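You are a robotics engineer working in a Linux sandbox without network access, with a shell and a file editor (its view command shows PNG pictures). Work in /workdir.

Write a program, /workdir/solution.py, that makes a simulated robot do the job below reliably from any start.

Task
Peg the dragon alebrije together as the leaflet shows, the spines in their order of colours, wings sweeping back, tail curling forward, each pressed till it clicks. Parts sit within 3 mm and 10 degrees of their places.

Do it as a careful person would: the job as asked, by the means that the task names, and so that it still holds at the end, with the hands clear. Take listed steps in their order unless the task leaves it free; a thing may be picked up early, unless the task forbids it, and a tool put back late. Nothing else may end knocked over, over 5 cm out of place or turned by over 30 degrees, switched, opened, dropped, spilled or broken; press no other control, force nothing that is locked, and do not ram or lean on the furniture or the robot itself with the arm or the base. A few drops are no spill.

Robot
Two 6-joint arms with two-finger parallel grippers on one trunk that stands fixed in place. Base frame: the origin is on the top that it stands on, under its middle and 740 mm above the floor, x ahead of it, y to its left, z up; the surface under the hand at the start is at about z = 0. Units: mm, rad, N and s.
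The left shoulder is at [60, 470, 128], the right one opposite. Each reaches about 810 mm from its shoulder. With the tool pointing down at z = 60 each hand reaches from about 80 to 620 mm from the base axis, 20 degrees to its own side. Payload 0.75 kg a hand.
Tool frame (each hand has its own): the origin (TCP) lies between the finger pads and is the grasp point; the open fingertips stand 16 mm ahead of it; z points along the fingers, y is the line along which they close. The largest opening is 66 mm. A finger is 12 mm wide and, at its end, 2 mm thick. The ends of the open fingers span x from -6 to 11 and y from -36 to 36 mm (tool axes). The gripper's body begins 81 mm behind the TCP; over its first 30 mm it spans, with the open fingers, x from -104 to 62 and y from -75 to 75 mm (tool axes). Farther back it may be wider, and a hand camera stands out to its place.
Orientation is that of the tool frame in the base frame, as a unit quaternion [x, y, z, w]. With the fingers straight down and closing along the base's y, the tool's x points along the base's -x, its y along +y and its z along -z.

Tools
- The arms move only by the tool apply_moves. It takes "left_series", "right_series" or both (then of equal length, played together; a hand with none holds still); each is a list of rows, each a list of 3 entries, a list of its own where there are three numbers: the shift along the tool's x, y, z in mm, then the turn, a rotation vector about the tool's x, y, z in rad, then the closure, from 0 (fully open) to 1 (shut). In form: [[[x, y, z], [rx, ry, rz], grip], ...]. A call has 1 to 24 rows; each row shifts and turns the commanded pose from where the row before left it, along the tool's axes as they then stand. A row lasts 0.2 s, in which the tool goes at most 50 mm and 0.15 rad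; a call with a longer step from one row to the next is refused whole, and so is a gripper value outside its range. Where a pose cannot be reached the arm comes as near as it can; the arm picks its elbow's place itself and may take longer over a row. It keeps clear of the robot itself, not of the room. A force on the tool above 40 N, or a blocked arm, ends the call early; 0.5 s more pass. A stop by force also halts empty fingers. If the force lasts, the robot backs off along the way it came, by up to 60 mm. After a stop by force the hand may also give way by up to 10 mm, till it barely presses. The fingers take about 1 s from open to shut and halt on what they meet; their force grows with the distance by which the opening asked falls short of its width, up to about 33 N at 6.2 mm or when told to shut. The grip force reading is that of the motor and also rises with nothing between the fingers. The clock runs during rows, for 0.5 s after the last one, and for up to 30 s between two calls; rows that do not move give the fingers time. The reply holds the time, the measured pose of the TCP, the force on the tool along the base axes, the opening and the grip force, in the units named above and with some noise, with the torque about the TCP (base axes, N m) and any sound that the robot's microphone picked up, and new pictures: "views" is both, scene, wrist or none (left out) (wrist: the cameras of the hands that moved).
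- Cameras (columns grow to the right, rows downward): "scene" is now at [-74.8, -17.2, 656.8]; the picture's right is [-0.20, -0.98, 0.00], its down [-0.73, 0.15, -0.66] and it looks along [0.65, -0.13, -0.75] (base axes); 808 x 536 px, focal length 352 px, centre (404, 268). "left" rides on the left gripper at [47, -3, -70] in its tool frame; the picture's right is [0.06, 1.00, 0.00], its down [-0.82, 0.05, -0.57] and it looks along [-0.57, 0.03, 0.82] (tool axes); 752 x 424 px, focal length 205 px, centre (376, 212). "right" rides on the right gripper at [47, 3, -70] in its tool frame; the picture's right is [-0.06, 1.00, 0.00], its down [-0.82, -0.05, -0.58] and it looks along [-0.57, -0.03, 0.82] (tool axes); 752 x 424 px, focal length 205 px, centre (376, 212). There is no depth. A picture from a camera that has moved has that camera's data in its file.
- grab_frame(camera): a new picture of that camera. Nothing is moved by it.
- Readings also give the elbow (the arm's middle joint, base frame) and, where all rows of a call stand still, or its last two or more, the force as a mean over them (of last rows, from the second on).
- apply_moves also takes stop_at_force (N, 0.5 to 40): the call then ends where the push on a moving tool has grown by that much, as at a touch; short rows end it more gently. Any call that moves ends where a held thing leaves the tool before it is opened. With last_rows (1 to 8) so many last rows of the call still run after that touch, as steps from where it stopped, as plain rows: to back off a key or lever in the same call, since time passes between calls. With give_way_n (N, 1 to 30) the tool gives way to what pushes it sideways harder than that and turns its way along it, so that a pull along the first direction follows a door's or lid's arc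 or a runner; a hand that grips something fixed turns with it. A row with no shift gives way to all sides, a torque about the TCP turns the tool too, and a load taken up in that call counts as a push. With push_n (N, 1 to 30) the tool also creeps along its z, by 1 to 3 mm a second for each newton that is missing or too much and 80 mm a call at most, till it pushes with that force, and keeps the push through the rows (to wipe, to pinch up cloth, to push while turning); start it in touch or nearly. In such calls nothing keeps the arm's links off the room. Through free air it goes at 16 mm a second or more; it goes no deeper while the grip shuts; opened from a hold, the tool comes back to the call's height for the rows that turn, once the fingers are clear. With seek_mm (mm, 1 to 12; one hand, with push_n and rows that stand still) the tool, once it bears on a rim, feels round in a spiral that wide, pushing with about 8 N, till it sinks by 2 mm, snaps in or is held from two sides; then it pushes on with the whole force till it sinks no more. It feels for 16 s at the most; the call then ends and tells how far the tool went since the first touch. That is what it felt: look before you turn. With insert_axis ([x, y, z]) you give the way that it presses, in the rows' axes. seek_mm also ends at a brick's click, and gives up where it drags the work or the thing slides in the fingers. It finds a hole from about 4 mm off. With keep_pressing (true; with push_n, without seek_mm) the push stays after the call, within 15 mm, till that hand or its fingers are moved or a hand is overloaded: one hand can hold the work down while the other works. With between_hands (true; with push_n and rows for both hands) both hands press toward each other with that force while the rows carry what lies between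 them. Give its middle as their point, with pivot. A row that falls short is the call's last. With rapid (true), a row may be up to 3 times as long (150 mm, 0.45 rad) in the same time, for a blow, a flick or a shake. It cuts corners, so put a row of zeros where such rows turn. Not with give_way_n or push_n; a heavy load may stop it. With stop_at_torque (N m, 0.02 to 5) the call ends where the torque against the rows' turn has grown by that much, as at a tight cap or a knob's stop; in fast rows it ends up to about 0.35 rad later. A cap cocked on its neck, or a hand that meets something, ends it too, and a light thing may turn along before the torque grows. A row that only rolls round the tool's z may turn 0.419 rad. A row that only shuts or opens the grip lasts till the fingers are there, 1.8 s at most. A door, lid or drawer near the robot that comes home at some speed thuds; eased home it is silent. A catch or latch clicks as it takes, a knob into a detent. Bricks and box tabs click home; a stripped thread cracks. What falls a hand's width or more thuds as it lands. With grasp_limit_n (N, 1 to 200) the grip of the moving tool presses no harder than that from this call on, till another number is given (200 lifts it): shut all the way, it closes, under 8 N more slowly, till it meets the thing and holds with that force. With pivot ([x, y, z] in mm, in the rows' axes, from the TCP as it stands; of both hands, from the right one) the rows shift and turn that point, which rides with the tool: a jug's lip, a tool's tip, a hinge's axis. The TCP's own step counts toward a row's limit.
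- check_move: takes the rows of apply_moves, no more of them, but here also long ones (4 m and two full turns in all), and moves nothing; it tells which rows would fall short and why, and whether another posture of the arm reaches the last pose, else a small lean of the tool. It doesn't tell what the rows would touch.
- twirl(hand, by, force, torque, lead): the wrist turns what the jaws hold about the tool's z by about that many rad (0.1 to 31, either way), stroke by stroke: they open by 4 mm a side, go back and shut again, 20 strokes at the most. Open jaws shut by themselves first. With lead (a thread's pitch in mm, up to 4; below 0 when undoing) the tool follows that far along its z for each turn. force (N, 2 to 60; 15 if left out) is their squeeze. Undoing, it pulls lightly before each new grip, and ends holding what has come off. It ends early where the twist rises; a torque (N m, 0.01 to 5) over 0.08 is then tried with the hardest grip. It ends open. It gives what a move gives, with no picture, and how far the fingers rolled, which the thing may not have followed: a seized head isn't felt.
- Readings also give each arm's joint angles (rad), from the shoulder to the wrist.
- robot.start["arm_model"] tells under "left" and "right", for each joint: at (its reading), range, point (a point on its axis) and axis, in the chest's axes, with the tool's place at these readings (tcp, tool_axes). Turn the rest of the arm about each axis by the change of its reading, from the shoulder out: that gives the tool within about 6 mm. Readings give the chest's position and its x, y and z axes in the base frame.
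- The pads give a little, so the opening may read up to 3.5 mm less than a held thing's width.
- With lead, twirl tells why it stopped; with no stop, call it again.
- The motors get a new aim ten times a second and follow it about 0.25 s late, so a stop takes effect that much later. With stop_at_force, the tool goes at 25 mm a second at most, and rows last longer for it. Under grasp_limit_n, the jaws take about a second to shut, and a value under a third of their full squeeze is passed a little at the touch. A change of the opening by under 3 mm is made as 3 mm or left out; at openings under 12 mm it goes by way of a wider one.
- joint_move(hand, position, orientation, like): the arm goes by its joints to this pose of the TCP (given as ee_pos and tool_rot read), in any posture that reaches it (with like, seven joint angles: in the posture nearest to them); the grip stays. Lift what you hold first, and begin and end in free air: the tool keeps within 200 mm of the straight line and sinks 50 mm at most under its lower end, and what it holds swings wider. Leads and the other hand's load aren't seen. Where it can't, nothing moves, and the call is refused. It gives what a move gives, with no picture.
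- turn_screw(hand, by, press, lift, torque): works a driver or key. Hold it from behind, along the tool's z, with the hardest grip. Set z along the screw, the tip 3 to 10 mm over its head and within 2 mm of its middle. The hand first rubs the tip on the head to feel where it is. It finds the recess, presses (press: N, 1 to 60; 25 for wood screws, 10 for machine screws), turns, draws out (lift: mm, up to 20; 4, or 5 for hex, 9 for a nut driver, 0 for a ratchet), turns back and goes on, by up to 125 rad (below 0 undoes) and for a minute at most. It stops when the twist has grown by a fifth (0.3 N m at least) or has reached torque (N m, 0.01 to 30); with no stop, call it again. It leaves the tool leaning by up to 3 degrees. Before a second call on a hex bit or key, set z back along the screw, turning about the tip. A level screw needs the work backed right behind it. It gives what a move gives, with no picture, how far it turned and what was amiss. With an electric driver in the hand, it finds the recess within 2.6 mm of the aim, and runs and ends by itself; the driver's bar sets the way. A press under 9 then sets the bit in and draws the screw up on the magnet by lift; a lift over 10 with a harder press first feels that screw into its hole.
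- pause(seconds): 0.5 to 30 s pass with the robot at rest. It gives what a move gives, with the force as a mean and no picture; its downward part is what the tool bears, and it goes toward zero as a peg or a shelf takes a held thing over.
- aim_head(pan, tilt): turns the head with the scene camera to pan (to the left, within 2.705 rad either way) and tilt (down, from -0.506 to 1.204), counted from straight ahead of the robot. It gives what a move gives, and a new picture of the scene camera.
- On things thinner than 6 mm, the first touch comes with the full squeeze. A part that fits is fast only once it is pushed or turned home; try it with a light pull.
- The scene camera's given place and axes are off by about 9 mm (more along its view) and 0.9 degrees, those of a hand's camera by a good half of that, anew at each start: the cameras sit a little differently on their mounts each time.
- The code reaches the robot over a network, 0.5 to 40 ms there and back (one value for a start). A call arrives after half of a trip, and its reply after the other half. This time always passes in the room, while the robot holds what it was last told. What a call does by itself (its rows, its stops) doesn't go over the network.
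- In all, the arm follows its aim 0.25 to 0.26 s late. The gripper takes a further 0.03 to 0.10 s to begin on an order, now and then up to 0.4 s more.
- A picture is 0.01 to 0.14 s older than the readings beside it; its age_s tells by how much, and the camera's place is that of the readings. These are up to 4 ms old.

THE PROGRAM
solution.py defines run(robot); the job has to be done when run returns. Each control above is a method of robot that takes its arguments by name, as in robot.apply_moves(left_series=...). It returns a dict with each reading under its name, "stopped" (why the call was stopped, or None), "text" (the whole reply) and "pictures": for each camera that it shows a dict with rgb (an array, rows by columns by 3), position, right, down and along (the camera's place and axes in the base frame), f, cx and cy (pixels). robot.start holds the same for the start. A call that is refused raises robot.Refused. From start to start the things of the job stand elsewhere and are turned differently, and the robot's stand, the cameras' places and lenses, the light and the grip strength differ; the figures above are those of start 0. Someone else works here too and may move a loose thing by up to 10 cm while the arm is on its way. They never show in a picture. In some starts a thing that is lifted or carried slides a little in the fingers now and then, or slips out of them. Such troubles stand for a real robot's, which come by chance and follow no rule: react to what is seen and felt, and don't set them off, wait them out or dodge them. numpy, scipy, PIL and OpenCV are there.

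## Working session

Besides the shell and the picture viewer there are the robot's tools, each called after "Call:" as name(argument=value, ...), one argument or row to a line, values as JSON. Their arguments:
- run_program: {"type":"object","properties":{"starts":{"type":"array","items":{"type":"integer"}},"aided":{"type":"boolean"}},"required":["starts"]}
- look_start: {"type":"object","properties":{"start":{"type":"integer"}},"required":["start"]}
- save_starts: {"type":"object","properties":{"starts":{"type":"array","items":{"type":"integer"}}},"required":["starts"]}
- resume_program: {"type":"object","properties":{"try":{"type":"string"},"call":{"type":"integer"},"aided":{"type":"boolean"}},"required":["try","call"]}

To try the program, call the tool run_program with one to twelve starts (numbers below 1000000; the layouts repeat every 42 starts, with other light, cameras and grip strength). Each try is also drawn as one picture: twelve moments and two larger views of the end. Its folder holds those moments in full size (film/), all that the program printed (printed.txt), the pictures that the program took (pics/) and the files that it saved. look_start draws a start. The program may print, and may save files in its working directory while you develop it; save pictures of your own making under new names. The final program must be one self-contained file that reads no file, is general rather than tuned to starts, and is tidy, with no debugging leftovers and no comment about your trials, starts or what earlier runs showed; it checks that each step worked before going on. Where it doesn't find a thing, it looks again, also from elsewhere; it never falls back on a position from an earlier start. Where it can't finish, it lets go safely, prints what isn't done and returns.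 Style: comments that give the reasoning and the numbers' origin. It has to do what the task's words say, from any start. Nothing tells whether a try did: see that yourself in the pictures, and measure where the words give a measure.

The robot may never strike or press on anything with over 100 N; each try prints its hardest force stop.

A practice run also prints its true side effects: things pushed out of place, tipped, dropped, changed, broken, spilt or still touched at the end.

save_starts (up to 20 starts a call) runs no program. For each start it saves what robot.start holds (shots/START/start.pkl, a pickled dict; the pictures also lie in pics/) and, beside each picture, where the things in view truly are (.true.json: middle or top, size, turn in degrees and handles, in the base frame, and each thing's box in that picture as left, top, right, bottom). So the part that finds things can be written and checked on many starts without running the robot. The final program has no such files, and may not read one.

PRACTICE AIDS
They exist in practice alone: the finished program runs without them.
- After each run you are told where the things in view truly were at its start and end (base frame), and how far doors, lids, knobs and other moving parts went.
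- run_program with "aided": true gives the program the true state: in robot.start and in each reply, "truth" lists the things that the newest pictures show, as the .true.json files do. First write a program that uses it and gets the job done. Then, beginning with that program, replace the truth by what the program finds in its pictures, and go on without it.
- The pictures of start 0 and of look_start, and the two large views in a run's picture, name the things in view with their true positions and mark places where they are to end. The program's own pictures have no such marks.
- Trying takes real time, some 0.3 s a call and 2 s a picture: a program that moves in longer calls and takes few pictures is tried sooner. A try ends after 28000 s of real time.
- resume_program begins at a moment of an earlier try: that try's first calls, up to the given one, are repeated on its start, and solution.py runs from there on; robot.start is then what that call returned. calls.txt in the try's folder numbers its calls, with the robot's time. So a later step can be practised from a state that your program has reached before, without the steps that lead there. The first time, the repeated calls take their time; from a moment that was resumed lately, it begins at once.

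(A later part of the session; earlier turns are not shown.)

```bash
cd /workdir; cat src/e_job.py
```

```text
# ---------------------------------------------------------------------------
# The job
# ---------------------------------------------------------------------------

CRUISE = 255.0  # at this height of the TCP, a carried peg passes 20 mm over the finished dragon
# A slot takes a tip from 1.3 mm off. Along the pads (x), where the part can slide, the search goes wider.
FEELING = ((0, 0), (0, 0), (2, 0), (-2, 0), (0, 1.6), (0, -1.6), (4, 0), (-4, 0),
           (2, 1.6), (-2, -1.6), (2, -1.6), (-2, 1.6), (6, 0), (-6, 0))


def aim(point, yaw, pitch, distance):
    """Tool pose that shows a point in the free part of the hand's picture, above the fingers."""
    T = turn(z=yaw) @ DOWN @ turn(y=pitch)
    return shift(*(point - carry(T, np.array([47, 0, -70]) + distance * np.array([-np.sin(0.31), 0, np.cos(0.31)])))) @ T


class Job:
    def __init__(self, robot):
        self.rig, self.parts = Rig(robot), leaflet_steps()
        self.left, self.right = self.rig.arms
        self.paint = self.leaflet = self.overview = None
        self.bias = np.zeros(2)  # how far the head camera misplaces things
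        self.holding = False  # whether the left hand holds the rump down

    # ----- where things are -----

    def other(self, arm):
        return self.right if arm is self.left else self.left

    def arm_for(self, part):
        return self.left if part.board == "left board" else self.right

    def on_board(self, board):
        return [p for p in self.parts if p.board == board and p.state == "board"]

    def empty_sockets(self, board):
        return [p.socket for p in self.parts if p.board == board and p.state != "board"]

    def dragon_balls(self, D, parts=None):
        parts = [p for p in self.parts if p.state in ("slot", "home")] if parts is None else parts
        return np.concatenate([placed(D, DRAGON)] + [placed(p.seated(D), p.balls) for p in parts])

    def board_balls(self, board):
        B = self.rig.place(board)
        return np.concatenate([placed(B, BOARD_BALLS)] + [placed(p.standing(B), p.balls) for p in self.on_board(board)])

    def tall_balls(self):
        return POLE if self.leaflet is None else np.r_[POLE, placed(self.leaflet, LEAFLET)]

    def all_balls(self, arm):
        other = self.other(arm)
        return np.r_[self.tall_balls(), self.dragon_balls(self.rig.place("dragon")), self.board_balls("left board"),
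                     self.board_balls("right board"), arm_balls(other, other.tool())]

    def rough_place(self, view, cues, thing, around, within, swing):
        if thing == "dragon":
            rating, T = search(view, dragon_template(cues), around, within, swing)
        else:
            spots = [(*p.socket, 36) for p in self.on_board(thing)]
            spots += [(p.socket[0] + 30, p.socket[1], 80) for p in self.on_board(thing) if p.top[1] > 80]
            rating, T = search(view, board_template(cues, np.array(spots).reshape(-1, 3)), around, within, swing)
        dbg('rough', thing, round(rating, 2), T[:2, 3], np.degrees(yaw_of(T)))
        return T if rating > 0.45 else None

    def survey(self):
        """Find everything with the head camera, the arms out of its way."""
        missing, found = {"dragon": 0, "left board": 340, "right board": -340}, {}
        for pan, tilt in ((0, 1.0), (0.5, 0.85), (-0.5, 0.85)):
            picture = self.rig.call("aim_head", pan=pan, tilt=tilt)["pictures"]["scene"]
            view = View(picture, shift(*-self.bias) @ camera_pose(picture))
            cues = Cues(view)
            if pan == 0:
                self.overview = view
                rating, T = search(view, leaflet_template(cues), on_table(450, 0, -np.pi / 2), 280, 1.0)
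                self.leaflet = T if rating > 0.25 else self.leaflet
            for thing, y in list(missing.items()):
                # At first a thing may be turned any way; later it has at most been pushed aside.
                around, within, swing = ((on_table(300, y, 0), 300, np.pi) if self.paint is None
                                         else (self.rig.place(thing), 200, 1.2))
                T = self.rough_place(view, cues, thing, around, within, swing)
                if T is not None:
                    found[thing] = T
                    del missing[thing]
            if not missing:
                return found
        if self.paint is None:
            raise Trouble("not found: " + ", ".join(missing))
        return found

    def observe(self, arm, thing, picture=None):
        """Measure a thing's place in a hand picture. Returns its pose as seen, or None."""
        picture = arm.look() if picture is None else picture
        view, T, spread = arm.view(picture), self.rig.place(thing), self.rig.spread(arm, thing)
        unsure = np.hypot(*spread[:2]) > 25
        if thing != "dragon":
            found = fit_board(view, T, spread, 34 if unsure else 14, self.empty_sockets(thing))
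        elif self.paint is not None:
            found = self.paint.fit(view, T, spread, 28 if unsure else 12)
        else:
            found = fit_slots(view, T, spread)
            if found is None and unsure:  # from afar, head and rump look much alike
                found = fit_slots(view, T @ turn(z=np.pi), spread)
                if found is not None:
                    self.rig.forget(thing, T @ turn(z=np.pi))
        if found is None:
            dbg('NOT SEEN', thing)
            return None
        seen = inv(view.pose) @ found[0]
        flat = self.rig.update(arm, thing, seen, found[1])
        dbg(arm.name, thing, 'innov', d6(inv(T) @ found[0]), flat, '->', self.rig.state[self.rig.THINGS[thing]] * [1, 1, 57.3])
        return arm.camera() @ seen if flat else None

    # ----- getting about -----

    def travel(self, arm, goal, look=False):
        """Up, across and down to a pose, round the leaflet, the pole and the other arm."""
        def raised(T):
            top = arm.towards(T, CRUISE - T[2, 3])
            inward = np.r_[arm.shoulder[:2] - T[:2, 3], 0] / np.linalg.norm(arm.shoulder[:2] - T[:2, 3])
            high = [shift(*(d * inward + [0, 0, max(CRUISE - T[2, 3], 0)])) @ T for d in range(0, 100, 5)]
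            return [top, next((T for T in high if arm.slack(T) > 0), top)]

        if np.linalg.norm(to6(inv(arm.tool()) @ goal) * [1, 1, 0, 100, 100, 100]) < 25:
            return arm.move(goal, look=look).get("pictures", {}).get(arm.name)
        balls, goal = self.all_balls(arm), arm.reading_for(goal)
        up, down = raised(arm.command), raised(goal)[::-1]
        a, b = arm.joints(up[1]), arm.joints(down[0])
        best = -np.inf, None
        # Ways by one or two corners, each drawn in toward the shoulder.
        for corners in [()] + [((share, radius),) for radius in (400, 330, 260) for share in (0.5, 0.8, 0.2)] + [
                ((0, radius), (1, radius)) for radius in (400, 330, 260)]:
            via = []
            for share, radius in corners:
                q = a + share * (b - a)
                via.append(frame(arm.forward(q)[:3, :3], [*(arm.shoulder[:2] + radius * np.array([np.cos(q[0]), np.sin(q[0])])), CRUISE]))
            poses = arm.path(up[1], via + down[:1], 40, 0.25) + down[:1]
            room = min(min(clearance(arm, T, balls, arm.opening), 400 * (arm.slack(T) + 0.1)) for T in poses)
            if room > best[0] + 3:
                best = room, via
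            if room > 30:
                break
        dbg('  travel', arm.name, goal[:3, 3], 'room', round(best[0]), len(best[1]))
        reply = arm.play(arm.rows(up + best[1] + down + [goal]) + arm.still(1), look=look)
        return reply["pictures"][arm.name] if look else None

    def park(self, arm):
        goal = shift(290, arm.shoulder[1], 300) @ DOWN
        if np.linalg.norm(arm.read[:3, 3] - goal[:3, 3]) > 40:
            self.travel(arm, goal)

    def look_at(self, arm, point, yaw, pitch, distance):
        """A picture of a point from the free pose that comes nearest to the one asked for."""
        balls = self.all_balls(arm)
        changes = [(0.26 * i, 0.15 * j, 30 * k) for i in range(-11, 13) for j in range(-6, 3) for k in range(3)]
        for turned, tilted, farther in sorted(changes, key=lambda c: 0.4 * abs(c[0]) + abs(c[1]) + c[2] / 150):
            T = aim(point, yaw + turned, pitch + tilted, distance + farther)
            if arm.slack(T) > 0.08 and np.hypot(*(T[:2, 3] - arm.shoulder[:2])) > 150 and clearance(arm, T, balls, 66) > 30:
                return self.travel(arm, T, look=True)
        raise Trouble(f"the {arm.name} hand has no place to look from")

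    def across(self, arm, T):
        """The hand's yaw that lays a thing's length across the picture, with the camera on the near side."""
        out = np.arctan2(*(T[:2, 3] - arm.shoulder[:2])[::-1])
        return min((yaw_of(T) + side * np.pi / 2 for side in (-1, 1)), key=lambda yaw: abs(wrap(yaw - out)))

    # ----- getting to know the robot and the things -----

    def calibrate(self, rough, aside):
        """Look at the dragon and its own board with each hand, and learn the arms' errors from that."""
        self.rig.reset()
        for thing, T in rough.items():
            self.rig.forget(thing, T)
        paint, sightings, spines = Paint(), 0, []
        for arm in sorted(self.rig.arms, key=lambda arm: np.linalg.norm(arm.shoulder - rough["dragon"][:3, 3])):
            board, shots, boards = arm.name + " board", [], []
            # Views from differing sides and slants tell the joints' offsets from the camera's.
            for x, turned, pitch in ((-40, 0, 0.15), (30, 0, 0.15), (-10, -0.5 * arm.side, -0.35)):
                D = self.rig.place("dragon")
                picture = self.look_at(arm, carry(D, [x, 0, 100]), self.across(arm, D) + turned + aside, pitch, 175)
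                shots.append((picture, arm.opening))
                seen = self.observe(arm, "dragon", picture)
                if seen is not None:
                    paint.learn(arm.view(picture), seen)
                    sightings += 1
            for turned, pitch, opening in ((0, 0, 66), (np.pi / 2, 0, 40), (0, -0.4, 66)):
                B = self.rig.place(board)
                arm.open_to(opening)
                picture = self.look_at(arm, carry(B, [0, 0, 18]), yaw_of(B) + turned + aside, pitch, 210)
                shots.append((picture, arm.opening))
                seen = self.observe(arm, board, picture)
                if seen is not None:
                    boards.append((arm.view(picture), seen))
            self.park(arm)
            fingers = find_fingers([(View(picture, arm.mount, arm.zoom), opening) for picture, opening in shots])
            if fingers is None or len(boards) < 2 or sightings < 2:
                raise Trouble(f"the {arm.name} camera did not make out its fingers, its board and the dragon")
            arm.fingers = inv(arm.mount) @ fingers
            dbg('fingers', d6(fingers), 'cal', np.degrees(self.rig.state[arm.errors][:6]))
            if arm is self.left:
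                self.sort_spines(boards)
        return paint

    def sort_spines(self, boards):
        """Give each colour the socket in which it stands."""
        shown = np.zeros((7, 7))
        for view, B in boards:
            cues = Cues(view)
            uv = view.project([np.c_[lattice(x + np.arange(-5, 6), y + np.arange(-2, 3)), np.full(55, 40)]
                               for x, y in SPINE_SOCKETS], B)
            shown += [view.sample(uv, np.float32(cues.paint * np.exp(-(cues.hue_off(hue) / 16) ** 2))).mean(1)
                      for hue in HUES.values()]
        colours, sockets = linear_sum_assignment(shown, maximize=True)
        dbg('colours', sockets, shown[colours, sockets])
        for part, socket in zip(self.parts, sockets):
            part.socket = SPINE_SOCKETS[socket]

    def has_moved(self, thing, before):
        """Whether a thing looks different in two head pictures taken alike."""
        balls = self.dragon_balls(self.rig.place(thing)) if thing == "dragon" else self.board_balls(thing)
        uv = before.project(balls[::3, None, :3] + np.pad(lattice(range(-12, 13, 3), range(-12, 13, 3)), ((0, 0), (0, 1))))
        old, new = (view.sample(uv[before.holds(uv)]) for view in (before, self.overview))
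        share = np.mean(np.abs(old - new * old.mean(0) / new.mean(0)).max(1) > 40)
        dbg('changed', thing, round(share, 3))
        return share > 0.05

    def prepare(self):
        """A thing that is moved during the calibration would spoil it, so it is then done again."""
        for arm in self.rig.arms:
            arm.move(shift(290, arm.shoulder[1], 300) @ DOWN)
        rough = self.survey()
        for aside in (0, 0.3, -0.3, 0.6, -0.6):
            before = self.overview
            try:
                paint = self.calibrate(rough, aside)
            except Trouble as trouble:
                print(trouble)
                dbg('TROUBLE', trouble)
                paint = None
                self.get_clear()
            again = self.survey()
            if paint is not None and not any([self.has_moved(thing, before) for thing in rough]):
                break
            rough = again
        if paint is None:
            raise Trouble("the cameras could not be calibrated")
        self.paint = paint
        self.bias = np.median([T[:2, 3] - self.rig.place(thing)[:2, 3] for thing, T in rough.items()], axis=0)
        if self.leaflet is not None:
            self.leaflet = shift(*-self.bias) @ self.leaflet

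    # ----- the dragon's place -----

    def needs_hold(self, part):
        """The head overhangs the front legs: a push of 10 N there tips the dragon."""
        return bool(SLOTS[part.slot, 0] < -60)

    def grasps(self, part):
        return part.grasps if part.hold is None else [inv(part.hold.pose)]

    def best_grasp(self, part, D):
        """The grasp with the most room at the board and at the dragon, and that room in mm."""
        arm, tall = self.arm_for(part), self.tall_balls()
        if self.needs_hold(part):
            tall = np.r_[tall, arm_balls(self.left, D @ BACK)]
        earlier = self.dragon_balls(D, self.parts[:self.parts.index(part)])
        options = []
        for grasp in self.grasps(part):
            put = part.seated(D) @ grasp
            room = min(clearance(arm, put, tall), 150 * arm.slack(shift(z=65) @ put), 200 * (3.02 - abs(arm.joints(put)[5] - self.rig.state[arm.errors][5])))
            if self.needs_hold(part):
                room = min(room, 150 * self.left.slack(shift(z=60) @ D @ BACK), clearance(self.left, D @ BACK, self.tall_balls()))
            if part.hold is None:
                take = part.standing(self.rig.place(part.board)) @ grasp
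                fixed = min(clearance(arm, take, self.tall_balls()), 150 * arm.slack(take))
                room = min(room, clearance(arm, take, np.r_[earlier, tall[len(self.tall_balls()):]]), np.inf if fixed > 0 else fixed)
                options.append((min(room, fixed, 25) - 1e-3 * len(options), room, grasp))
< truncated lines 277-334 >
...       # The load leaves the hand up to 15 mm behind: make that up, then take the strain off the arm.
            behind = np.clip(goals[-1][:2, 3] - arm.tool()[:2, 3], -15, 15)
            dbg('slid', behind, d6(inv(goals[-1]) @ arm.tool()), arm.force, arm.opening)
            arm.shove([shift(*share * behind) @ commands[-1] for share in (1, 1, 0.2)])
        finally:
            self.rig.forget("dragon", arm.tool() @ inv(start) @ self.rig.place("dragon"))
            arm.open_to(66)
            picture = arm.rise(100, look=True)["pictures"][arm.name]
        if self.observe(arm, "dragon", picture) is None:
            self.locate(arm, "dragon")
        dbg('slid off by', d6(inv(poses[-1]) @ self.rig.place("dragon")))

    def make_room(self, part):
        """Slide the dragon until the hands reach this part's slot and those of its stage."""
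        unfinished = False
        for _ in range(12):
            stage = [p for p in self.parts if p.state in ("board", "hand") and self.arm_for(p) is self.arm_for(part)
                     and self.needs_hold(p) == self.needs_hold(part)]
            room = min(self.best_grasp(p, self.rig.place("dragon"))[0] for p in stage)
            dbg('room', part.name, round(room))
            if room > 8 and not unfinished:
                return
            self.hold_down(False)
            # The balls are drawn generously: where there is no way between them, they are made smaller.
            legs = self.plan_room(part, 22) or room <= 8 and (self.plan_room(part, 16, 7) or self.plan_room(part, 11, 14))
            if not legs:
                break
            # The dragon strays a little from the plan, so it is looked at again after each stretch.
            (arm, grasp), poses = legs[0]
            count = len(poses) if len(poses) < 13 else 9
            unfinished = len(legs) > 1 or count < len(poses)
            dbg('SLIDE', arm.name, grasp[0, 3], [len(leg[1]) for leg in legs], poses[count - 1][:2, 3], np.degrees(yaw_of(poses[count - 1])))
            self.slide(arm, grasp, poses[:count])
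        if self.best_grasp(part, self.rig.place("dragon"))[0] < 0:
            raise Trouble(f"there is no room to work on the {part.name}")

    def locate(self, arm, thing):
        """Look at a thing from well above, and from another side if need be."""
        T = self.rig.place(thing)
        for turned in (0, 0.8, -0.8):
            picture = self.look_at(arm, carry(T, [0, 0, 100 if thing == "dragon" else 18]), self.across(arm, T) + turned, 0, 220)
            if self.observe(arm, thing, picture) is not None:
                return
            self.rig.forget(thing)
        raise Trouble(f"the {thing} is not where it was")

    def approach(self, arm, thing, goal):
        """Go to a pose over a thing, goal(), and see that the thing is still there."""
        for _ in range(2):
            picture = self.travel(arm, goal(), look=True)
            self.check_hold(arm, picture)
            if self.observe(arm, thing, picture) is None:
                self.locate(arm, thing)
            elif np.linalg.norm((goal() - arm.tool())[:2, 3]) < 25:
                return
        raise Trouble(f"the {thing} does not show from where the hand has to work")

    # ----- one part -----

    def check_hold(self, arm, picture):
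        """See how the part in this hand, if any, lies there now."""
        for part in self.parts:
            if part.state == "hand" and self.arm_for(part) is arm:
                if arm.opening < part.thickness / 3:
                    part.state, part.hold = "lost", None
                    raise Trouble(f"the {part.name} has slipped out")
                quality = part.hold.follow(arm.own_view(picture))
                dbg('  held', round(quality, 2), part.hold.slide * [1, 57.3], d6(inv(part.hold.first) @ part.hold.pose @ shift(z=-PEG))[[0, 2, 4]] + [0, PEG, 0], arm.opening)

    def pick(self, part):
        arm, grasp = self.arm_for(part), self.best_grasp(part, self.rig.place("dragon"))[1]

        def target(height):
            return shift(z=height) @ part.standing(self.rig.place(part.board)) @ grasp

        self.rig.clicked = False
        arm.open_to(part.opening)
        clear = max(p.top[1] for p in self.on_board(part.board)) + 45 - grasp[2, 3]
        self.approach(arm, part.board, lambda: target(max(clear, 85)))
        arm.move(target(clear), target(40), stride=20)
        self.observe(arm, part.board)
        arm.hover(target(0), np.zeros(3), 0.9)
        picture = arm.open_to(0, look=True)["pictures"][arm.name]
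        off, board = to6(inv(target(0)) @ arm.tool()), inv(arm.tool()) @ self.rig.place(part.board)
        dbg('closed', arm.opening, arm.force, d6(inv(target(0)) @ arm.tool()))
        if abs(arm.opening - part.thickness + 1) > 3:
            arm.open_to(part.opening)
            raise Trouble(f"the {part.name} is not between the fingers")
        # The pads centre the part and lay it flat; along them it stays as it stood.
        part.state, part.hold = "hand", Hold(part, inv(grasp @ from6(off * [1, 0, 1, 0, 1, 0])), arm.own_view(picture))
        if part.lean:  # a leaning peg binds in its socket
            peg = part.standing(self.rig.place(part.board)) @ shift(z=-PEG / 2)
            arm.jump(peg @ turn(y=-part.lean / 2) @ inv(peg) @ arm.command)
        picture = arm.rise(80, look=True)["pictures"][arm.name]
        self.rig.touch(part.board)
        self.check_hold(arm, picture)
        lying, lifted = (stands_out(arm.view(picture), T) for T in (self.rig.place(part.board), arm.tool() @ board))
        dbg('  board', round(1000 * lying), round(1000 * lifted))
        if lifted < lying + 0.01:
            self.observe(arm, part.board, picture)
        else:
            arm.move(target(4), stride=6)
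            arm.open_to(part.opening)
            part.state, part.hold = "board", None
            raise Trouble(f"the board came up with the {part.name}")

    def insert(self, part, thing, seat):
        """Set the peg half way into its hole, feeling round where it meets the rim. seat(T) is the part's place in the thing."""
        arm = self.arm_for(part)

        def target(x, y, height):
            return seat(self.rig.place(thing)) @ shift(x, y, height + PEG) @ inv(part.hold.pose)

        def depth():
            return PEG - (inv(seat(self.rig.place(thing))) @ arm.tool() @ part.hold.pose)[2, 3]

        # Where the camera would look past an end of the dragon, the first look is taken from nearer its middle.
        eye = carry(inv(self.rig.place(thing)) @ target(0, 0, 0), [47, 0, -70])[0]
        self.approach(arm, thing, lambda: target(np.clip(eye, -140, 130) - eye, 0, 64))
        arm.move(target(0, 0, 55), target(0, 0, 24), stride=20)
        for x, y in FEELING:
            picture = arm.look()
            self.check_hold(arm, picture)
            self.observe(arm, thing, picture)
            arm.hover(target(x, y, 4), carry(part.hold.pose, [0, 0, -PEG]), 0.55)
            log, step, free = [depth()], depth() - 3.5, min(arm.force[2], 5)
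            # The rim stops the tip at a depth of about 1 mm; friction alone may hold the arm up too.
            for _ in range(7):
                arm.jump(shift(z=step) @ arm.command)
                log += [depth(), arm.force[2]]
                step = -2
                if depth() > 6.5 or arm.force[2] > free + (4 if depth() < 4 else 8):
                    break
            dbg('PECK', part.name, (x, y), round(free), np.array(log))
            self.rig.touch(thing)
            if depth() > 6.5 or self.rig.clicked:
                return
            part.hold.knock()
            arm.rise(25)
        raise Trouble(f"the {part.name} did not find its hole in the {thing}")

    def push(self, part, forces, floor):
        """Press harder and harder until a click, or until the TCP is less than floor mm over the slot. Then let go."""
        arm = self.arm_for(part)
        command, start = arm.command, arm.tool()
        self.rig.touch("dragon")
        try:
            for force in forces:
                if self.rig.clicked or arm.tool()[2, 3] < SLOTS[part.slot, 2] + floor:
                    break
                arm.play(arm.still(6), push_n=force)
                dbg('  press', force, round(start[2, 3] - arm.tool()[2, 3], 1), arm.force, arm.opening)
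            arm.jump(command @ shift(z=(inv(start) @ arm.tool())[2, 3] + 2))
        finally:  # whatever happens, the hand must not lift the dragon by this part
            if arm.opening > 1:
                arm.open_to(part.thickness + 9)
            part.state, part.hold = "home" if self.rig.clicked else "slot", None

    def press_in_grip(self, part):
        # The fingers slip from about 22 N; on a horn they do so from 16 N, and turn it. Their tips are to stay 6 mm up.
        self.push(part, (8, 12) if part.name == "horn" else (8, 13, 18, 24, 30), 16 + 6)
        self.arm_for(part).rise(part.top[1] + 30)

    def press_on_cone(self, part):
        """A horn's point is too small to press on. Fingers that shut on its steep upper part wedge there instead."""
        arm = self.arm_for(part)

        def target(height):
            return part.seated(self.rig.place("dragon")) @ shift(z=height) @ part.grasps[0]

        arm.open_to(part.opening)
        self.approach(arm, "dragon", lambda: target(70))
        arm.hover(target(26), np.array([2.5, 0, 16]), 0.9)
        arm.open_to(0)
        dbg('cone', arm.opening, arm.force)
        if arm.opening < 2:
            part.state = "lost"
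            raise Trouble("the horn is no longer in its hole")
        self.push(part, (8, 13, 18, 24, 30), 34)
        arm.rise(50)

    def press_on_top(self, part):
        """Where the part slips in the grip before it clicks, the shut fingertips press on its top."""
        arm, grasp = self.arm_for(part), self.best_grasp(part, self.rig.place("dragon"))[1]

        def target(height, lean):
            top = part.seated(self.rig.place("dragon")) @ shift(part.top[0], 0, part.top[1]) @ turn(z=yaw_of(grasp @ DOWN)) @ DOWN
            out = (top[:2, 3] - arm.shoulder[:2]) / np.linalg.norm(top[:2, 3] - arm.shoulder[:2])
            return frame(turn(lean * out[1], -lean * out[0])[:3, :3] @ top[:3, :3], top[:3, 3]) @ shift(-2.5, 0, -18 - height)

        # Far out, a tall part's top is only reached with the wrist leaning toward the shoulder.
        lean = next((lean for lean in (0, 0.07, 0.14, 0.21) if arm.slack(target(36, lean)) > 0), 0.28)
        arm.open_to(30)
        self.approach(arm, "dragon", lambda: target(30, lean))
        arm.open_to(0)
        arm.hover(target(8, lean), np.array([2.5, 0, 18]), 0.7)
        self.push(part, (8, 14, 20, 25, 30), part.top[1] + 18 - 6)
        arm.rise(30)

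    def put_back(self, part):
        """Stand the part in its socket again; failing that, let go of it just over the board."""
        arm = self.arm_for(part)
        try:
            self.insert(part, part.board, part.standing)
            state = "board"
        except Trouble:
            self.travel(arm, shift(z=PEG + 4) @ part.standing(self.rig.place(part.board)) @ inv(part.hold.pose))
            state = "lost"
        arm.open_to(part.opening)
        part.state, part.hold = state, None
        arm.rise(100)

    def hold_down(self, wanted):
        """Begin or end pressing the rump onto the table with the left fingertips."""
        arm = self.left
        if wanted and not self.holding:
            self.park(self.right)
            arm.open_to(16)
            self.approach(arm, "dragon", lambda: shift(z=60) @ self.rig.place("dragon") @ BACK)
            arm.move(shift(z=25) @ self.rig.place("dragon") @ BACK)
            arm.hover(shift(z=8) @ self.rig.place("dragon") @ BACK, np.zeros(3), 2)
            self.holding = True
            arm.play(arm.still(6), push_n=12, keep_pressing=True)
            self.rig.touch("dragon")
            dbg('hold', arm.force, d6(inv(self.rig.place("dragon") @ BACK) @ arm.tool()))
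            if np.linalg.norm((arm.tool() - self.rig.place("dragon") @ BACK)[:3, 3]) > 9:
                raise Trouble("the left hand has missed the rump")
        elif self.holding and not wanted:
            self.holding = False
            self.rig.touch("dragon")
            arm.jump(arm.command)
            arm.rise(60)

    def mount(self, part):
        arm = self.arm_for(part)
        if part.state != "slot":
            self.make_room(part)
        self.hold_down(self.needs_hold(part))
        if not self.holding:
            self.park(self.other(arm))
        if part.state == "board":
            self.pick(part)
        if part.state == "hand":
            self.insert(part, "dragon", part.seated)
            self.press_in_grip(part)
        if part.state == "slot" and part.name == "horn":
            self.press_on_cone(part)
        if part.state == "slot":
            self.press_on_top(part)
        if part.state != "home":
            raise Trouble(f"the {part.name} has not clicked")

    def get_clear(self):
        self.hold_down(False)
        for arm in self.rig.arms:
            self.park(arm)

    def recover(self):
        """Get clear, and see whether anything has been moved."""
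        self.get_clear()
        for thing, T in self.survey().items():
            change = to6(inv(self.rig.place(thing)) @ T)
            dbg('survey', thing, d6(inv(self.rig.place(thing)) @ T))
            if np.linalg.norm(change[:2]) > 16 or abs(change[5]) > 0.13:
                self.rig.forget(thing, T)
                arm = min(self.rig.arms, key=lambda arm: np.linalg.norm(arm.shoulder - T[:3, 3]))
                self.locate(arm, thing)
                self.park(arm)

    def persist(self, part):
        """Mount a part, taking it up again after each trouble."""
        for attempt in range(6):
            dbg('=====', part.name, part.state)
            try:
                if attempt:
                    self.recover()
                if attempt == 3 and part.state == "hand":  # a fresh grip shows anew how the part lies
                    self.put_back(part)
                if part.state not in ("home", "lost"):
                    self.mount(part)
                return
            except Trouble as trouble:
                print(f"{part.name}: {trouble}")
                dbg('TROUBLE', trouble)

    def work(self):
        try:
            self.prepare()
            for part in self.parts:
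                self.persist(part)
                if part.state != "home":
                    if part.state == "hand":
                        self.put_back(part)
                    break
        except Trouble as trouble:
            print(trouble)
        try:
            self.get_clear()
        except Trouble as trouble:
            print(trouble)
        missing = [p.name for p in self.parts if p.state != "home"]
        print("Not done: " + ", ".join(missing) if missing else "All parts have clicked home.")


def run(robot):
    Job(robot).work()
```

```bash
cd /workdir; sed -n 272,340p src/e_job.py
```

```text
            if part.hold is None:
                take = part.standing(self.rig.place(part.board)) @ grasp
                fixed = min(clearance(arm, take, self.tall_balls()), 150 * arm.slack(take))
                room = min(room, clearance(arm, take, np.r_[earlier, tall[len(self.tall_balls()):]]), np.inf if fixed > 0 else fixed)
                options.append((min(room, fixed, 25) - 1e-3 * len(options), room, grasp))
            else:
                options.append((room, room, grasp))
        return max(options, key=lambda option: option[0])[1:]

    def plan_room(self, part, margin, squeeze=0):
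        """A slide to a place that suits this part and the others of its stage, if possible the next stage too."""
        stages = [[p for p in self.parts[k:m] if p.state in ("board", "hand")] for k, m in ((0, 7), (7, 11), (11, 14))]
        now = next(k for k, stage in enumerate(stages) if part in stage)
        stages = [stage for stage in stages[now:] if stage]

        def reach(stage, D):
            """Least slack of the arms' joints over the ends of a stage."""
            slacks = [np.max([self.arm_for(p).slack(p.seated(D) @ shift(z=65) @ grasp) for grasp in self.grasps(p)], axis=0)
                      for p in (stage[0], stage[-1])]
            return np.min(slacks + [self.left.slack(D @ shift(z=60) @ BACK)] * self.needs_hold(stage[0]), axis=0)

        def beyond(D):
            return len(stages) > 1 and reach(stages[1], D) < 0.8 * margin / 150

        def wanted(D):
            own = reach(stages[0], D)
            return np.where(own > margin / 150, 600 * np.maximum(0.4 - own, 0), np.inf) + 500 * beyond(D)  # a bent arm is stiffer

        def fault(D):
            if any(self.best_grasp(p, D)[0] < margin for p in stages[0][::-1]):
                return np.inf
            if len(stages) == 1 or beyond(D):
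                return 0
            return 500 * any(self.best_grasp(p, D)[0] < 0.8 * margin for p in stages[1][::-1])

        free = [arm for arm in self.rig.arms if not any(p.state == "hand" and self.arm_for(p) is arm for p in self.parts)]
        taken = {p.name for p in self.parts if p.state in ("slot", "home")}
        grasps = [RUMP] * ("tail" not in taken) + [SNOUT_LEANING if "horn" in taken else SNOUT]
        plates = np.array([[*arm.shoulder[:2], 0, 125] for arm in self.rig.arms])
        tall = self.tall_balls()
        low = np.r_[tall[tall[:, 2] < 190], plates, self.board_balls("left board"), self.board_balls("right board")]
        holds = [(arm, grasp) for arm in free for grasp in grasps]
        low, tall = (balls - [0, 0, 0, squeeze] for balls in (low, tall[tall[:, 2] > 125]))
        return holds and plan_slide(self.rig.place("dragon"), low, tall, holds, wanted, fault)

    def slide(self, arm, grasp, poses):
        planned = self.rig.place("dragon")
        self.park(self.other(arm))
        arm.open_to(66)
        self.approach(arm, "dragon", lambda: arm.towards(self.rig.place("dragon") @ grasp, 85))
        if np.linalg.norm(to6(inv(planned) @ self.rig.place("dragon")) * [1, 1, 0, 0, 0, 150]) > 25:
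            raise Trouble("the dragon is not where the slide was planned from")
        target = self.rig.place("dragon") @ grasp
        arm.move(arm.towards(target, 60), shift(z=20) @ target, stride=20)
        arm.hover(target, np.zeros(3), 2.5)
        arm.open_to(fork(grasp))
        dbg('dragon grip', arm.opening, arm.force)
        start, lag = arm.tool(), inv(arm.read) @ arm.command
        goals = [D @ inv(planned) @ start for D in poses]
        try:
            commands = [arm.reading_for(T) @ lag for T in goals]
            arm.shove(commands)
            # The load leaves the hand up to 15 mm behind: make that up, then take the strain off the arm.
            behind = np.clip(goals[-1][:2, 3] - arm.tool()[:2, 3], -15, 15)
            dbg('slid', behind, d6(inv(goals[-1]) @ arm.tool()), arm.force, arm.opening)
            arm.shove([shift(*share * behind) @ commands[-1] for share in (1, 1, 0.2)])
        finally:
            self.rig.forget("dragon", arm.tool() @ inv(start) @ self.rig.place("dragon"))
            arm.open_to(66)
```

```bash
cd /workdir; cat src/c_rig.py
```

```text
# ---------------------------------------------------------------------------
# The arms, and what is learnt about their errors
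# ---------------------------------------------------------------------------


class Trouble(Exception):
    """A step did not go as planned; the job looks round and takes it up again."""


class Rattle(Trouble):
    """A call has ended because something came loose from the fingers."""


class Arm:
    """One arm. Its "read" poses are those of the motors; "true" ones are corrected by the cameras."""

    def __init__(self, rig, name, first):
        start = rig.robot.start
        model = start["arm_model"][name]
        points = np.array(model["point"], float)
        self.rig, self.name = rig, name
        self.side = 1 if name == "left" else -1
        self.errors = slice(first, first + 13)  # in the filter: 6 joint offsets, the camera's mount and lens
        self.shoulder = points[1] + start["chest position"]
        self.upper, self.fore = np.linalg.norm(points[3] - points[1]), np.linalg.norm(points[5] - points[3])
        self.hand = np.linalg.norm(model["tcp"] - points[5])
        upper = points[3] - points[1]
        self.crank = np.arctan2(upper @ np.cross(model["axis"][1], [0, 0, 1]), upper[2]) - model["at"][1]
        self.take(start)
        self.command, self.grip, self.lags = self.read, 0.0, []
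        self.mount = inv(self.read) @ camera_pose(start["pictures"][name])
        self.fingers = inv(self.mount)  # in the camera's frame

    def take(self, reply):
        axes = Rotation.from_quat(reply[self.name + "_tool_rot"]).as_matrix()
        self.read = frame(axes, reply[self.name + "_ee_pos"])
        self.opening, self.angles = reply[self.name + "_grip_width"], list(reply[self.name + "_joint angles"])
        self.force = np.array(reply.get(self.name + "_mean force", reply[self.name + "_force"]), float)

    def forward(self, q):
        T = shift(*self.shoulder) @ turn(z=q[0]) @ turn(y=q[1] + self.crank) @ shift(z=self.upper)
        T = T @ turn(y=q[2] - self.crank) @ shift(z=self.fore)
        return T @ turn(z=q[3]) @ turn(y=q[4]) @ turn(z=q[5]) @ shift(z=self.hand)

    def joints(self, T):
        """Elbow-up joint angles for a pose or a stack of them; beyond reach, those of the stretched arm."""
        x, y, z = np.moveaxis(T[..., :3, 3] - self.hand * T[..., :3, 2] - self.shoulder, -1, 0)
        bend = (x * x + y * y + z * z - self.upper ** 2 - self.fore ** 2) / (2 * self.upper * self.fore)
        azimuth, bend = np.arctan2(y, x), np.arccos(np.clip(bend, -1, 1))
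        lean = np.arctan2(np.hypot(x, y), z) - np.arctan2(self.fore * np.sin(bend), self.upper + self.fore * np.cos(bend))
        # The rows of the tool's axes, turned back through the waist and then through the forearm's slope.
        u, v, w = np.moveaxis(T[..., :3, :3], (-2, -1), (0, 1))
        u, v = np.cos(azimuth) * u + np.sin(azimuth) * v, np.cos(azimuth) * v - np.sin(azimuth) * u
        u, w = np.cos(lean + bend) * u - np.sin(lean + bend) * w, np.cos(lean + bend) * w + np.sin(lean + bend) * u
        return np.array([azimuth, lean - self.crank, bend + self.crank, np.arctan2(v[2], u[2]),
                         np.arccos(np.clip(w[2], -1, 1)), np.arctan2(w[1], -w[0])])

    def slack(self, T):
        """Least room (rad) to a joint's limit, the stretched elbow or the straight wrist."""
        q = (self.joints(T).T - self.rig.state[self.errors][:6]).T
        return np.min([q[1] + 1.8, 1.22 - q[1], q[2] - 0.4, 3.1 - q[2], 2.0 - abs(q[3]),
                       q[4] - 0.15, 2.199 - q[4], 3.05 - abs(q[5])], axis=0)

    def camera(self, read=None, state=None):
        read = self.read if read is None else read
        error = (self.rig.state if state is None else state)[self.errors]
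        q = self.joints(read)
        return self.forward(q + error[:6]) @ inv(self.forward(q)) @ read @ self.mount @ from6(error[6:12])

    def tool(self, read=None):
        return self.camera(read) @ self.fingers

    def reading_for(self, target):
        read = target
        for _ in range(3):
            read = read @ inv(self.tool(read)) @ target
        return read

    def view(self, picture):
        return View(picture, self.camera(), self.zoom)

    def own_view(self, picture):
        """The picture as a view in the tool frame."""
        return View(picture, inv(self.fingers), self.zoom)

    @property
    def zoom(self):
        return 1 + self.rig.state[self.errors][-1]

    def links(self, T):
        """Shoulder, elbow and wrist."""
        azimuth, lean = self.joints(T)[:2] + [0, self.crank]
        up = np.array([np.cos(azimuth) * np.sin(lean), np.sin(azimuth) * np.sin(lean), np.cos(lean)])
        return np.array([self.shoulder, self.shoulder + self.upper * up, carry(T, [0, 0, -self.hand])])

    def path(self, start, goals, stride=30.0, swing=0.13):
        """Poses along straight lines through the goals; the wrist turns the way that its joints allow."""
        poses = []
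        for goal in goals:
            q0, q1, way = self.joints(start), self.joints(goal), goal[:3, 3] - start[:3, 3]
            direct = to6(inv(start) @ goal)
            by_joints = max(np.linalg.norm(direct[3:]), abs(q1[5] - q0[5])) > 0.6

            def between(share):
                turned = self.forward(q0 + share * (q1 - q0)) if by_joints and share < 1 else start @ from6(share * direct)
                return frame(turned[:3, :3], start[:3, 3] + share * way)

            probe = [between(s) for s in np.linspace(0, 1, 7)]
            turning = 6 * max(np.linalg.norm(to6(inv(a) @ b)[3:]) for a, b in zip(probe, probe[1:]))
            count = int(np.ceil(max(np.linalg.norm(way) / stride, turning / swing) - 0.01))
            poses += [between(k / count) for k in range(1, count + 1)]
            start = goal
        return poses

    def rows(self, goals, stride=30.0, swing=0.13):
        rows, here = [], self.command
        for pose in self.path(here, goals, stride, swing):
            wrist = carry(pose, [0, 0, -self.hand]) - self.shoulder
            beyond = max(1 - (self.upper + self.fore - 4) / np.linalg.norm(wrist), 0)  # the elbow stays a little bent
            step = to6(inv(here) @ shift(*-beyond * wrist) @ pose)
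            step[:3] = step[:3].round(1)  # as the robot rounds them
            rows.append([step[:3].tolist(), step[3:].tolist(), self.grip])
            here = here @ from6(step)
        return rows

    def still(self, count):
        return [[[0, 0, 0], [0, 0, 0], self.grip] for _ in range(count)]

    def play(self, rows, look=False, **options):
        """Send rows, 24 to a call."""
        for k in range(0, len(rows), 24):
            views = "wrist" if look and k + 24 >= len(rows) else "none"
            reply = self.rig.call("apply_moves", views=views, **{self.name + "_series": rows[k:k + 24]}, **options)
            for row in rows[k:k + 24]:
                self.command = self.command @ from6(row[0] + row[1])
            self.heed(reply)
            if "out of reach" in reply["text"]:
                self.jump(self.read)  # rows count from the command, which is no longer known
                raise Trouble(f"the {self.name} arm fell short")
        return reply

    def heed(self, reply):
        """After a stop, the robot's command is where the tool is."""
        if reply["stopped"]:
            self.command = self.read
            kind = Rattle if "left the tool" in reply["stopped"] else Trouble
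            raise kind(f"the {self.name} arm was stopped ({reply['stopped']})")

    def move(self, *targets, stride=30.0, rest=1, **options):
        return self.play(self.rows([self.reading_for(t) for t in targets], stride) + self.still(rest), **options)

    def shove(self, commands):
        """Go slowly through poses. A thing that rattles in the half-open fingers ends a call; then go on from there."""
        poses = self.path(self.command, commands, 8, 0.05)
        while poses:
            try:
                return self.play(self.rows(poses, 12, 0.1) + self.still(1))
            except Rattle:
                poses = poses[np.argmin([np.linalg.norm((T - self.read)[:2, 3]) for T in poses]) + 1:]

    def jump(self, command):
        """A short move by the joints. Unlike rows, which scatter by a millimetre, it repeats to 0.2 mm."""
        command = frame(command[:3, :3], command[:3, 3].round())  # the robot takes whole millimetres
        reply = self.rig.call("joint_move", hand=self.name, position=command[:3, 3].tolist(), like=self.angles,
                              orientation=Rotation.from_matrix(command[:3, :3]).as_quat().round(4).tolist())
        self.command = command
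        self.heed(reply)

    def lag(self):
        return wrap(self.joints(self.command) - self.joints(self.read))

    def lower(self, command):
        """Come down on a pose from above and from one side, so that friction leaves the same lag each time."""
        out = command[:2, 3] - self.shoulder[:2]
        self.jump(shift(*3 * np.array([out[1], -out[0]]) / np.linalg.norm(out), 16) @ command)
        self.jump(command)

    def hover(self, target, point, within):
        """Bring the tool to a true pose, with its given point (tool frame) less than so many mm off sideways."""
        # Friction leaves the tool up to a centimetre high or low, much as it did at the last hover near here.
        read, goal, log = self.reading_for(target), carry(target, point), []
        q = self.joints(read)
        lag = next((lag for place, lag in self.lags[::-1] if np.linalg.norm(place - goal) < 60), self.lag())
        command = self.forward(q + lag) @ inv(self.forward(q)) @ read
        for attempt in range(7):
            self.lower(command)
            error, tilt = goal - carry(self.tool(), point), to6(target @ inv(self.tool()))[3:]
            log.append(error.round(1).tolist())
            if np.linalg.norm(error) > 14 or np.linalg.norm(tilt) > 0.09:
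                raise Trouble(f"something is in the {self.name} hand's way")
            if attempt < 2 and np.linalg.norm(tilt) > 0.012:
                command = frame(turn(*tilt)[:3, :3] @ command[:3, :3],
                                self.command[:3, 3] + target[:3, 3] - self.tool()[:3, 3])
            elif np.linalg.norm(error[:2]) < within + 0.05 * attempt and -2.2 < error[2] < 1.5:
                break
            else:
                command = shift(*error) @ (self.command if attempt < 3 else command)
        self.lags.append((goal, self.lag()))
        dbg('  hover', log, np.degrees(tilt))

    def rise(self, height, **options):
        """Straight up after a descent: shoulder, elbow and wrist first turn back through their friction."""
        q = self.joints(self.command)
        self.jump(shift(z=4) @ self.forward(q + [0, -0.015, -0.018, 0, 0.008, 0]) @ inv(self.forward(q)) @ self.command)
        self.jump(shift(z=14) @ self.command)
        return self.play(self.rows([self.towards(self.command, height - 18)], 20) + self.still(1), **options)

    def towards(self, T, height):
        """The pose so much higher, or as high as the arm reaches straight above it."""
        return next((shift(z=z) @ T for z in np.arange(height, 0, -5) if self.slack(shift(z=z) @ T) > 0), T)

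    def open_to(self, width, **options):
        self.grip = float(np.clip(1 - width / 66, 0, 1))
        try:
            return self.play(self.still(2), **options)
        except Rattle:
            return self.play(self.still(2), **options)

    def look(self):
        return self.play(self.still(1), look=True)["pictures"][self.name]


class Rig:
    """The robot, with a Kalman filter over its errors and the places of the things on the table."""
    THINGS = {"dragon": slice(26, 29), "left board": slice(29, 32), "right board": slice(32, 35)}

    def __init__(self, robot):
        self.robot, self.clicked = robot, False
        self.left, self.right = self.arms = Arm(self, "left", 0), Arm(self, "right", 13)
        self.reset()

    def reset(self):
        self.state = np.zeros(35)
        # The stated errors: a few degrees over the joints, half a degree and some mm in a camera's mount.
        arm = [0.015, 0.015, 0.015, 0.03, 0.03, 0.04] + [7] * 3 + [0.006] * 3 + [0.008]
        self.covariance = np.diag(np.array(arm * 2 + [30, 30, 0.2] * 3, float) ** 2)

    def call(self, name, **arguments):
        try:
            reply = getattr(self.robot, name)(**arguments)
        except self.robot.Refused as refusal:
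            raise Trouble(f"the robot refused a move ({refusal})") from None
        self.clicked |= "snap" in reply["text"]
        for arm in self.arms:
            if arm.name + "_ee_pos" in reply:
                arm.take(reply)
        return reply

    def place(self, thing):
        return on_table(*self.state[self.THINGS[thing]])

    def forget(self, thing, T=None):
        """Treat a thing as moved, to T if that is given."""
        part = self.THINGS[thing]
        if T is not None:
            self.state[part] = T[0, 3], T[1, 3], yaw_of(T)
        self.covariance[part, :] = self.covariance[:, part] = 0
        self.covariance[part, part] = np.diag([30.0, 30.0, 0.2]) ** 2

    def touch(self, thing):
        """A thing that was touched may have slid by a few millimetres."""
        part = self.THINGS[thing]
        self.covariance[part, part] += np.diag([2.0, 2.0, 0.015]) ** 2

    def update(self, eye, thing, seen, evidence):
        """Take in a thing's pose as seen in the frame of a camera.

        Returns False where it fits no flat place on the table, as when the thing is tilted.
        """
        part, zoom, size = self.THINGS[thing], eye.zoom, len(self.state)

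        def misfit(x):
            change = to6(inv(eye.camera(state=x) @ from6(x[size:]) @ seen) @ on_table(*x[part]))
            return evidence @ np.r_[change, (1 + x[eye.errors][-1]) / zoom - 1, 1]

        # A single camera pose scatters by about 0.3 mm and 0.1 degrees round the model.
        scatter = np.diag([0.35] * 3 + [0.002] * 3) ** 2
        for moved in (False, True):
            if moved:
                self.forget(thing, eye.camera() @ seen)
            x = self.state
            for _ in range(2):
                r, J = jacobian(misfit, np.r_[x, np.zeros(6)])
                H = J[:, :size]
                r = r + H @ (self.state - x)
                S = H @ self.covariance @ H.T + J[:, size:] @ scatter @ J[:, size:].T + np.eye(7)
                gain = self.covariance @ H.T @ np.linalg.inv(S)
                x = self.state - gain @ r
            if r @ np.linalg.solve(S, r) < 27:  # chi-square of 7 values, passed once in 3000
                self.state, self.covariance = x, self.covariance - gain @ S @ gain.T
                return True
        return False

    def spread(self, eye, thing):
        """Standard deviations of a thing's expected pose before a camera, allowing for a small push."""
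        part, T = self.THINGS[thing], inv(eye.camera()) @ self.place(thing)
        _, J = jacobian(lambda x: to6(inv(eye.camera(state=x) @ T) @ on_table(*x[part])), self.state)
        return np.sqrt(np.diag(J @ self.covariance @ J.T) + np.array([8, 8, 0.7, 0.004, 0.004, 0.05]) ** 2)
```

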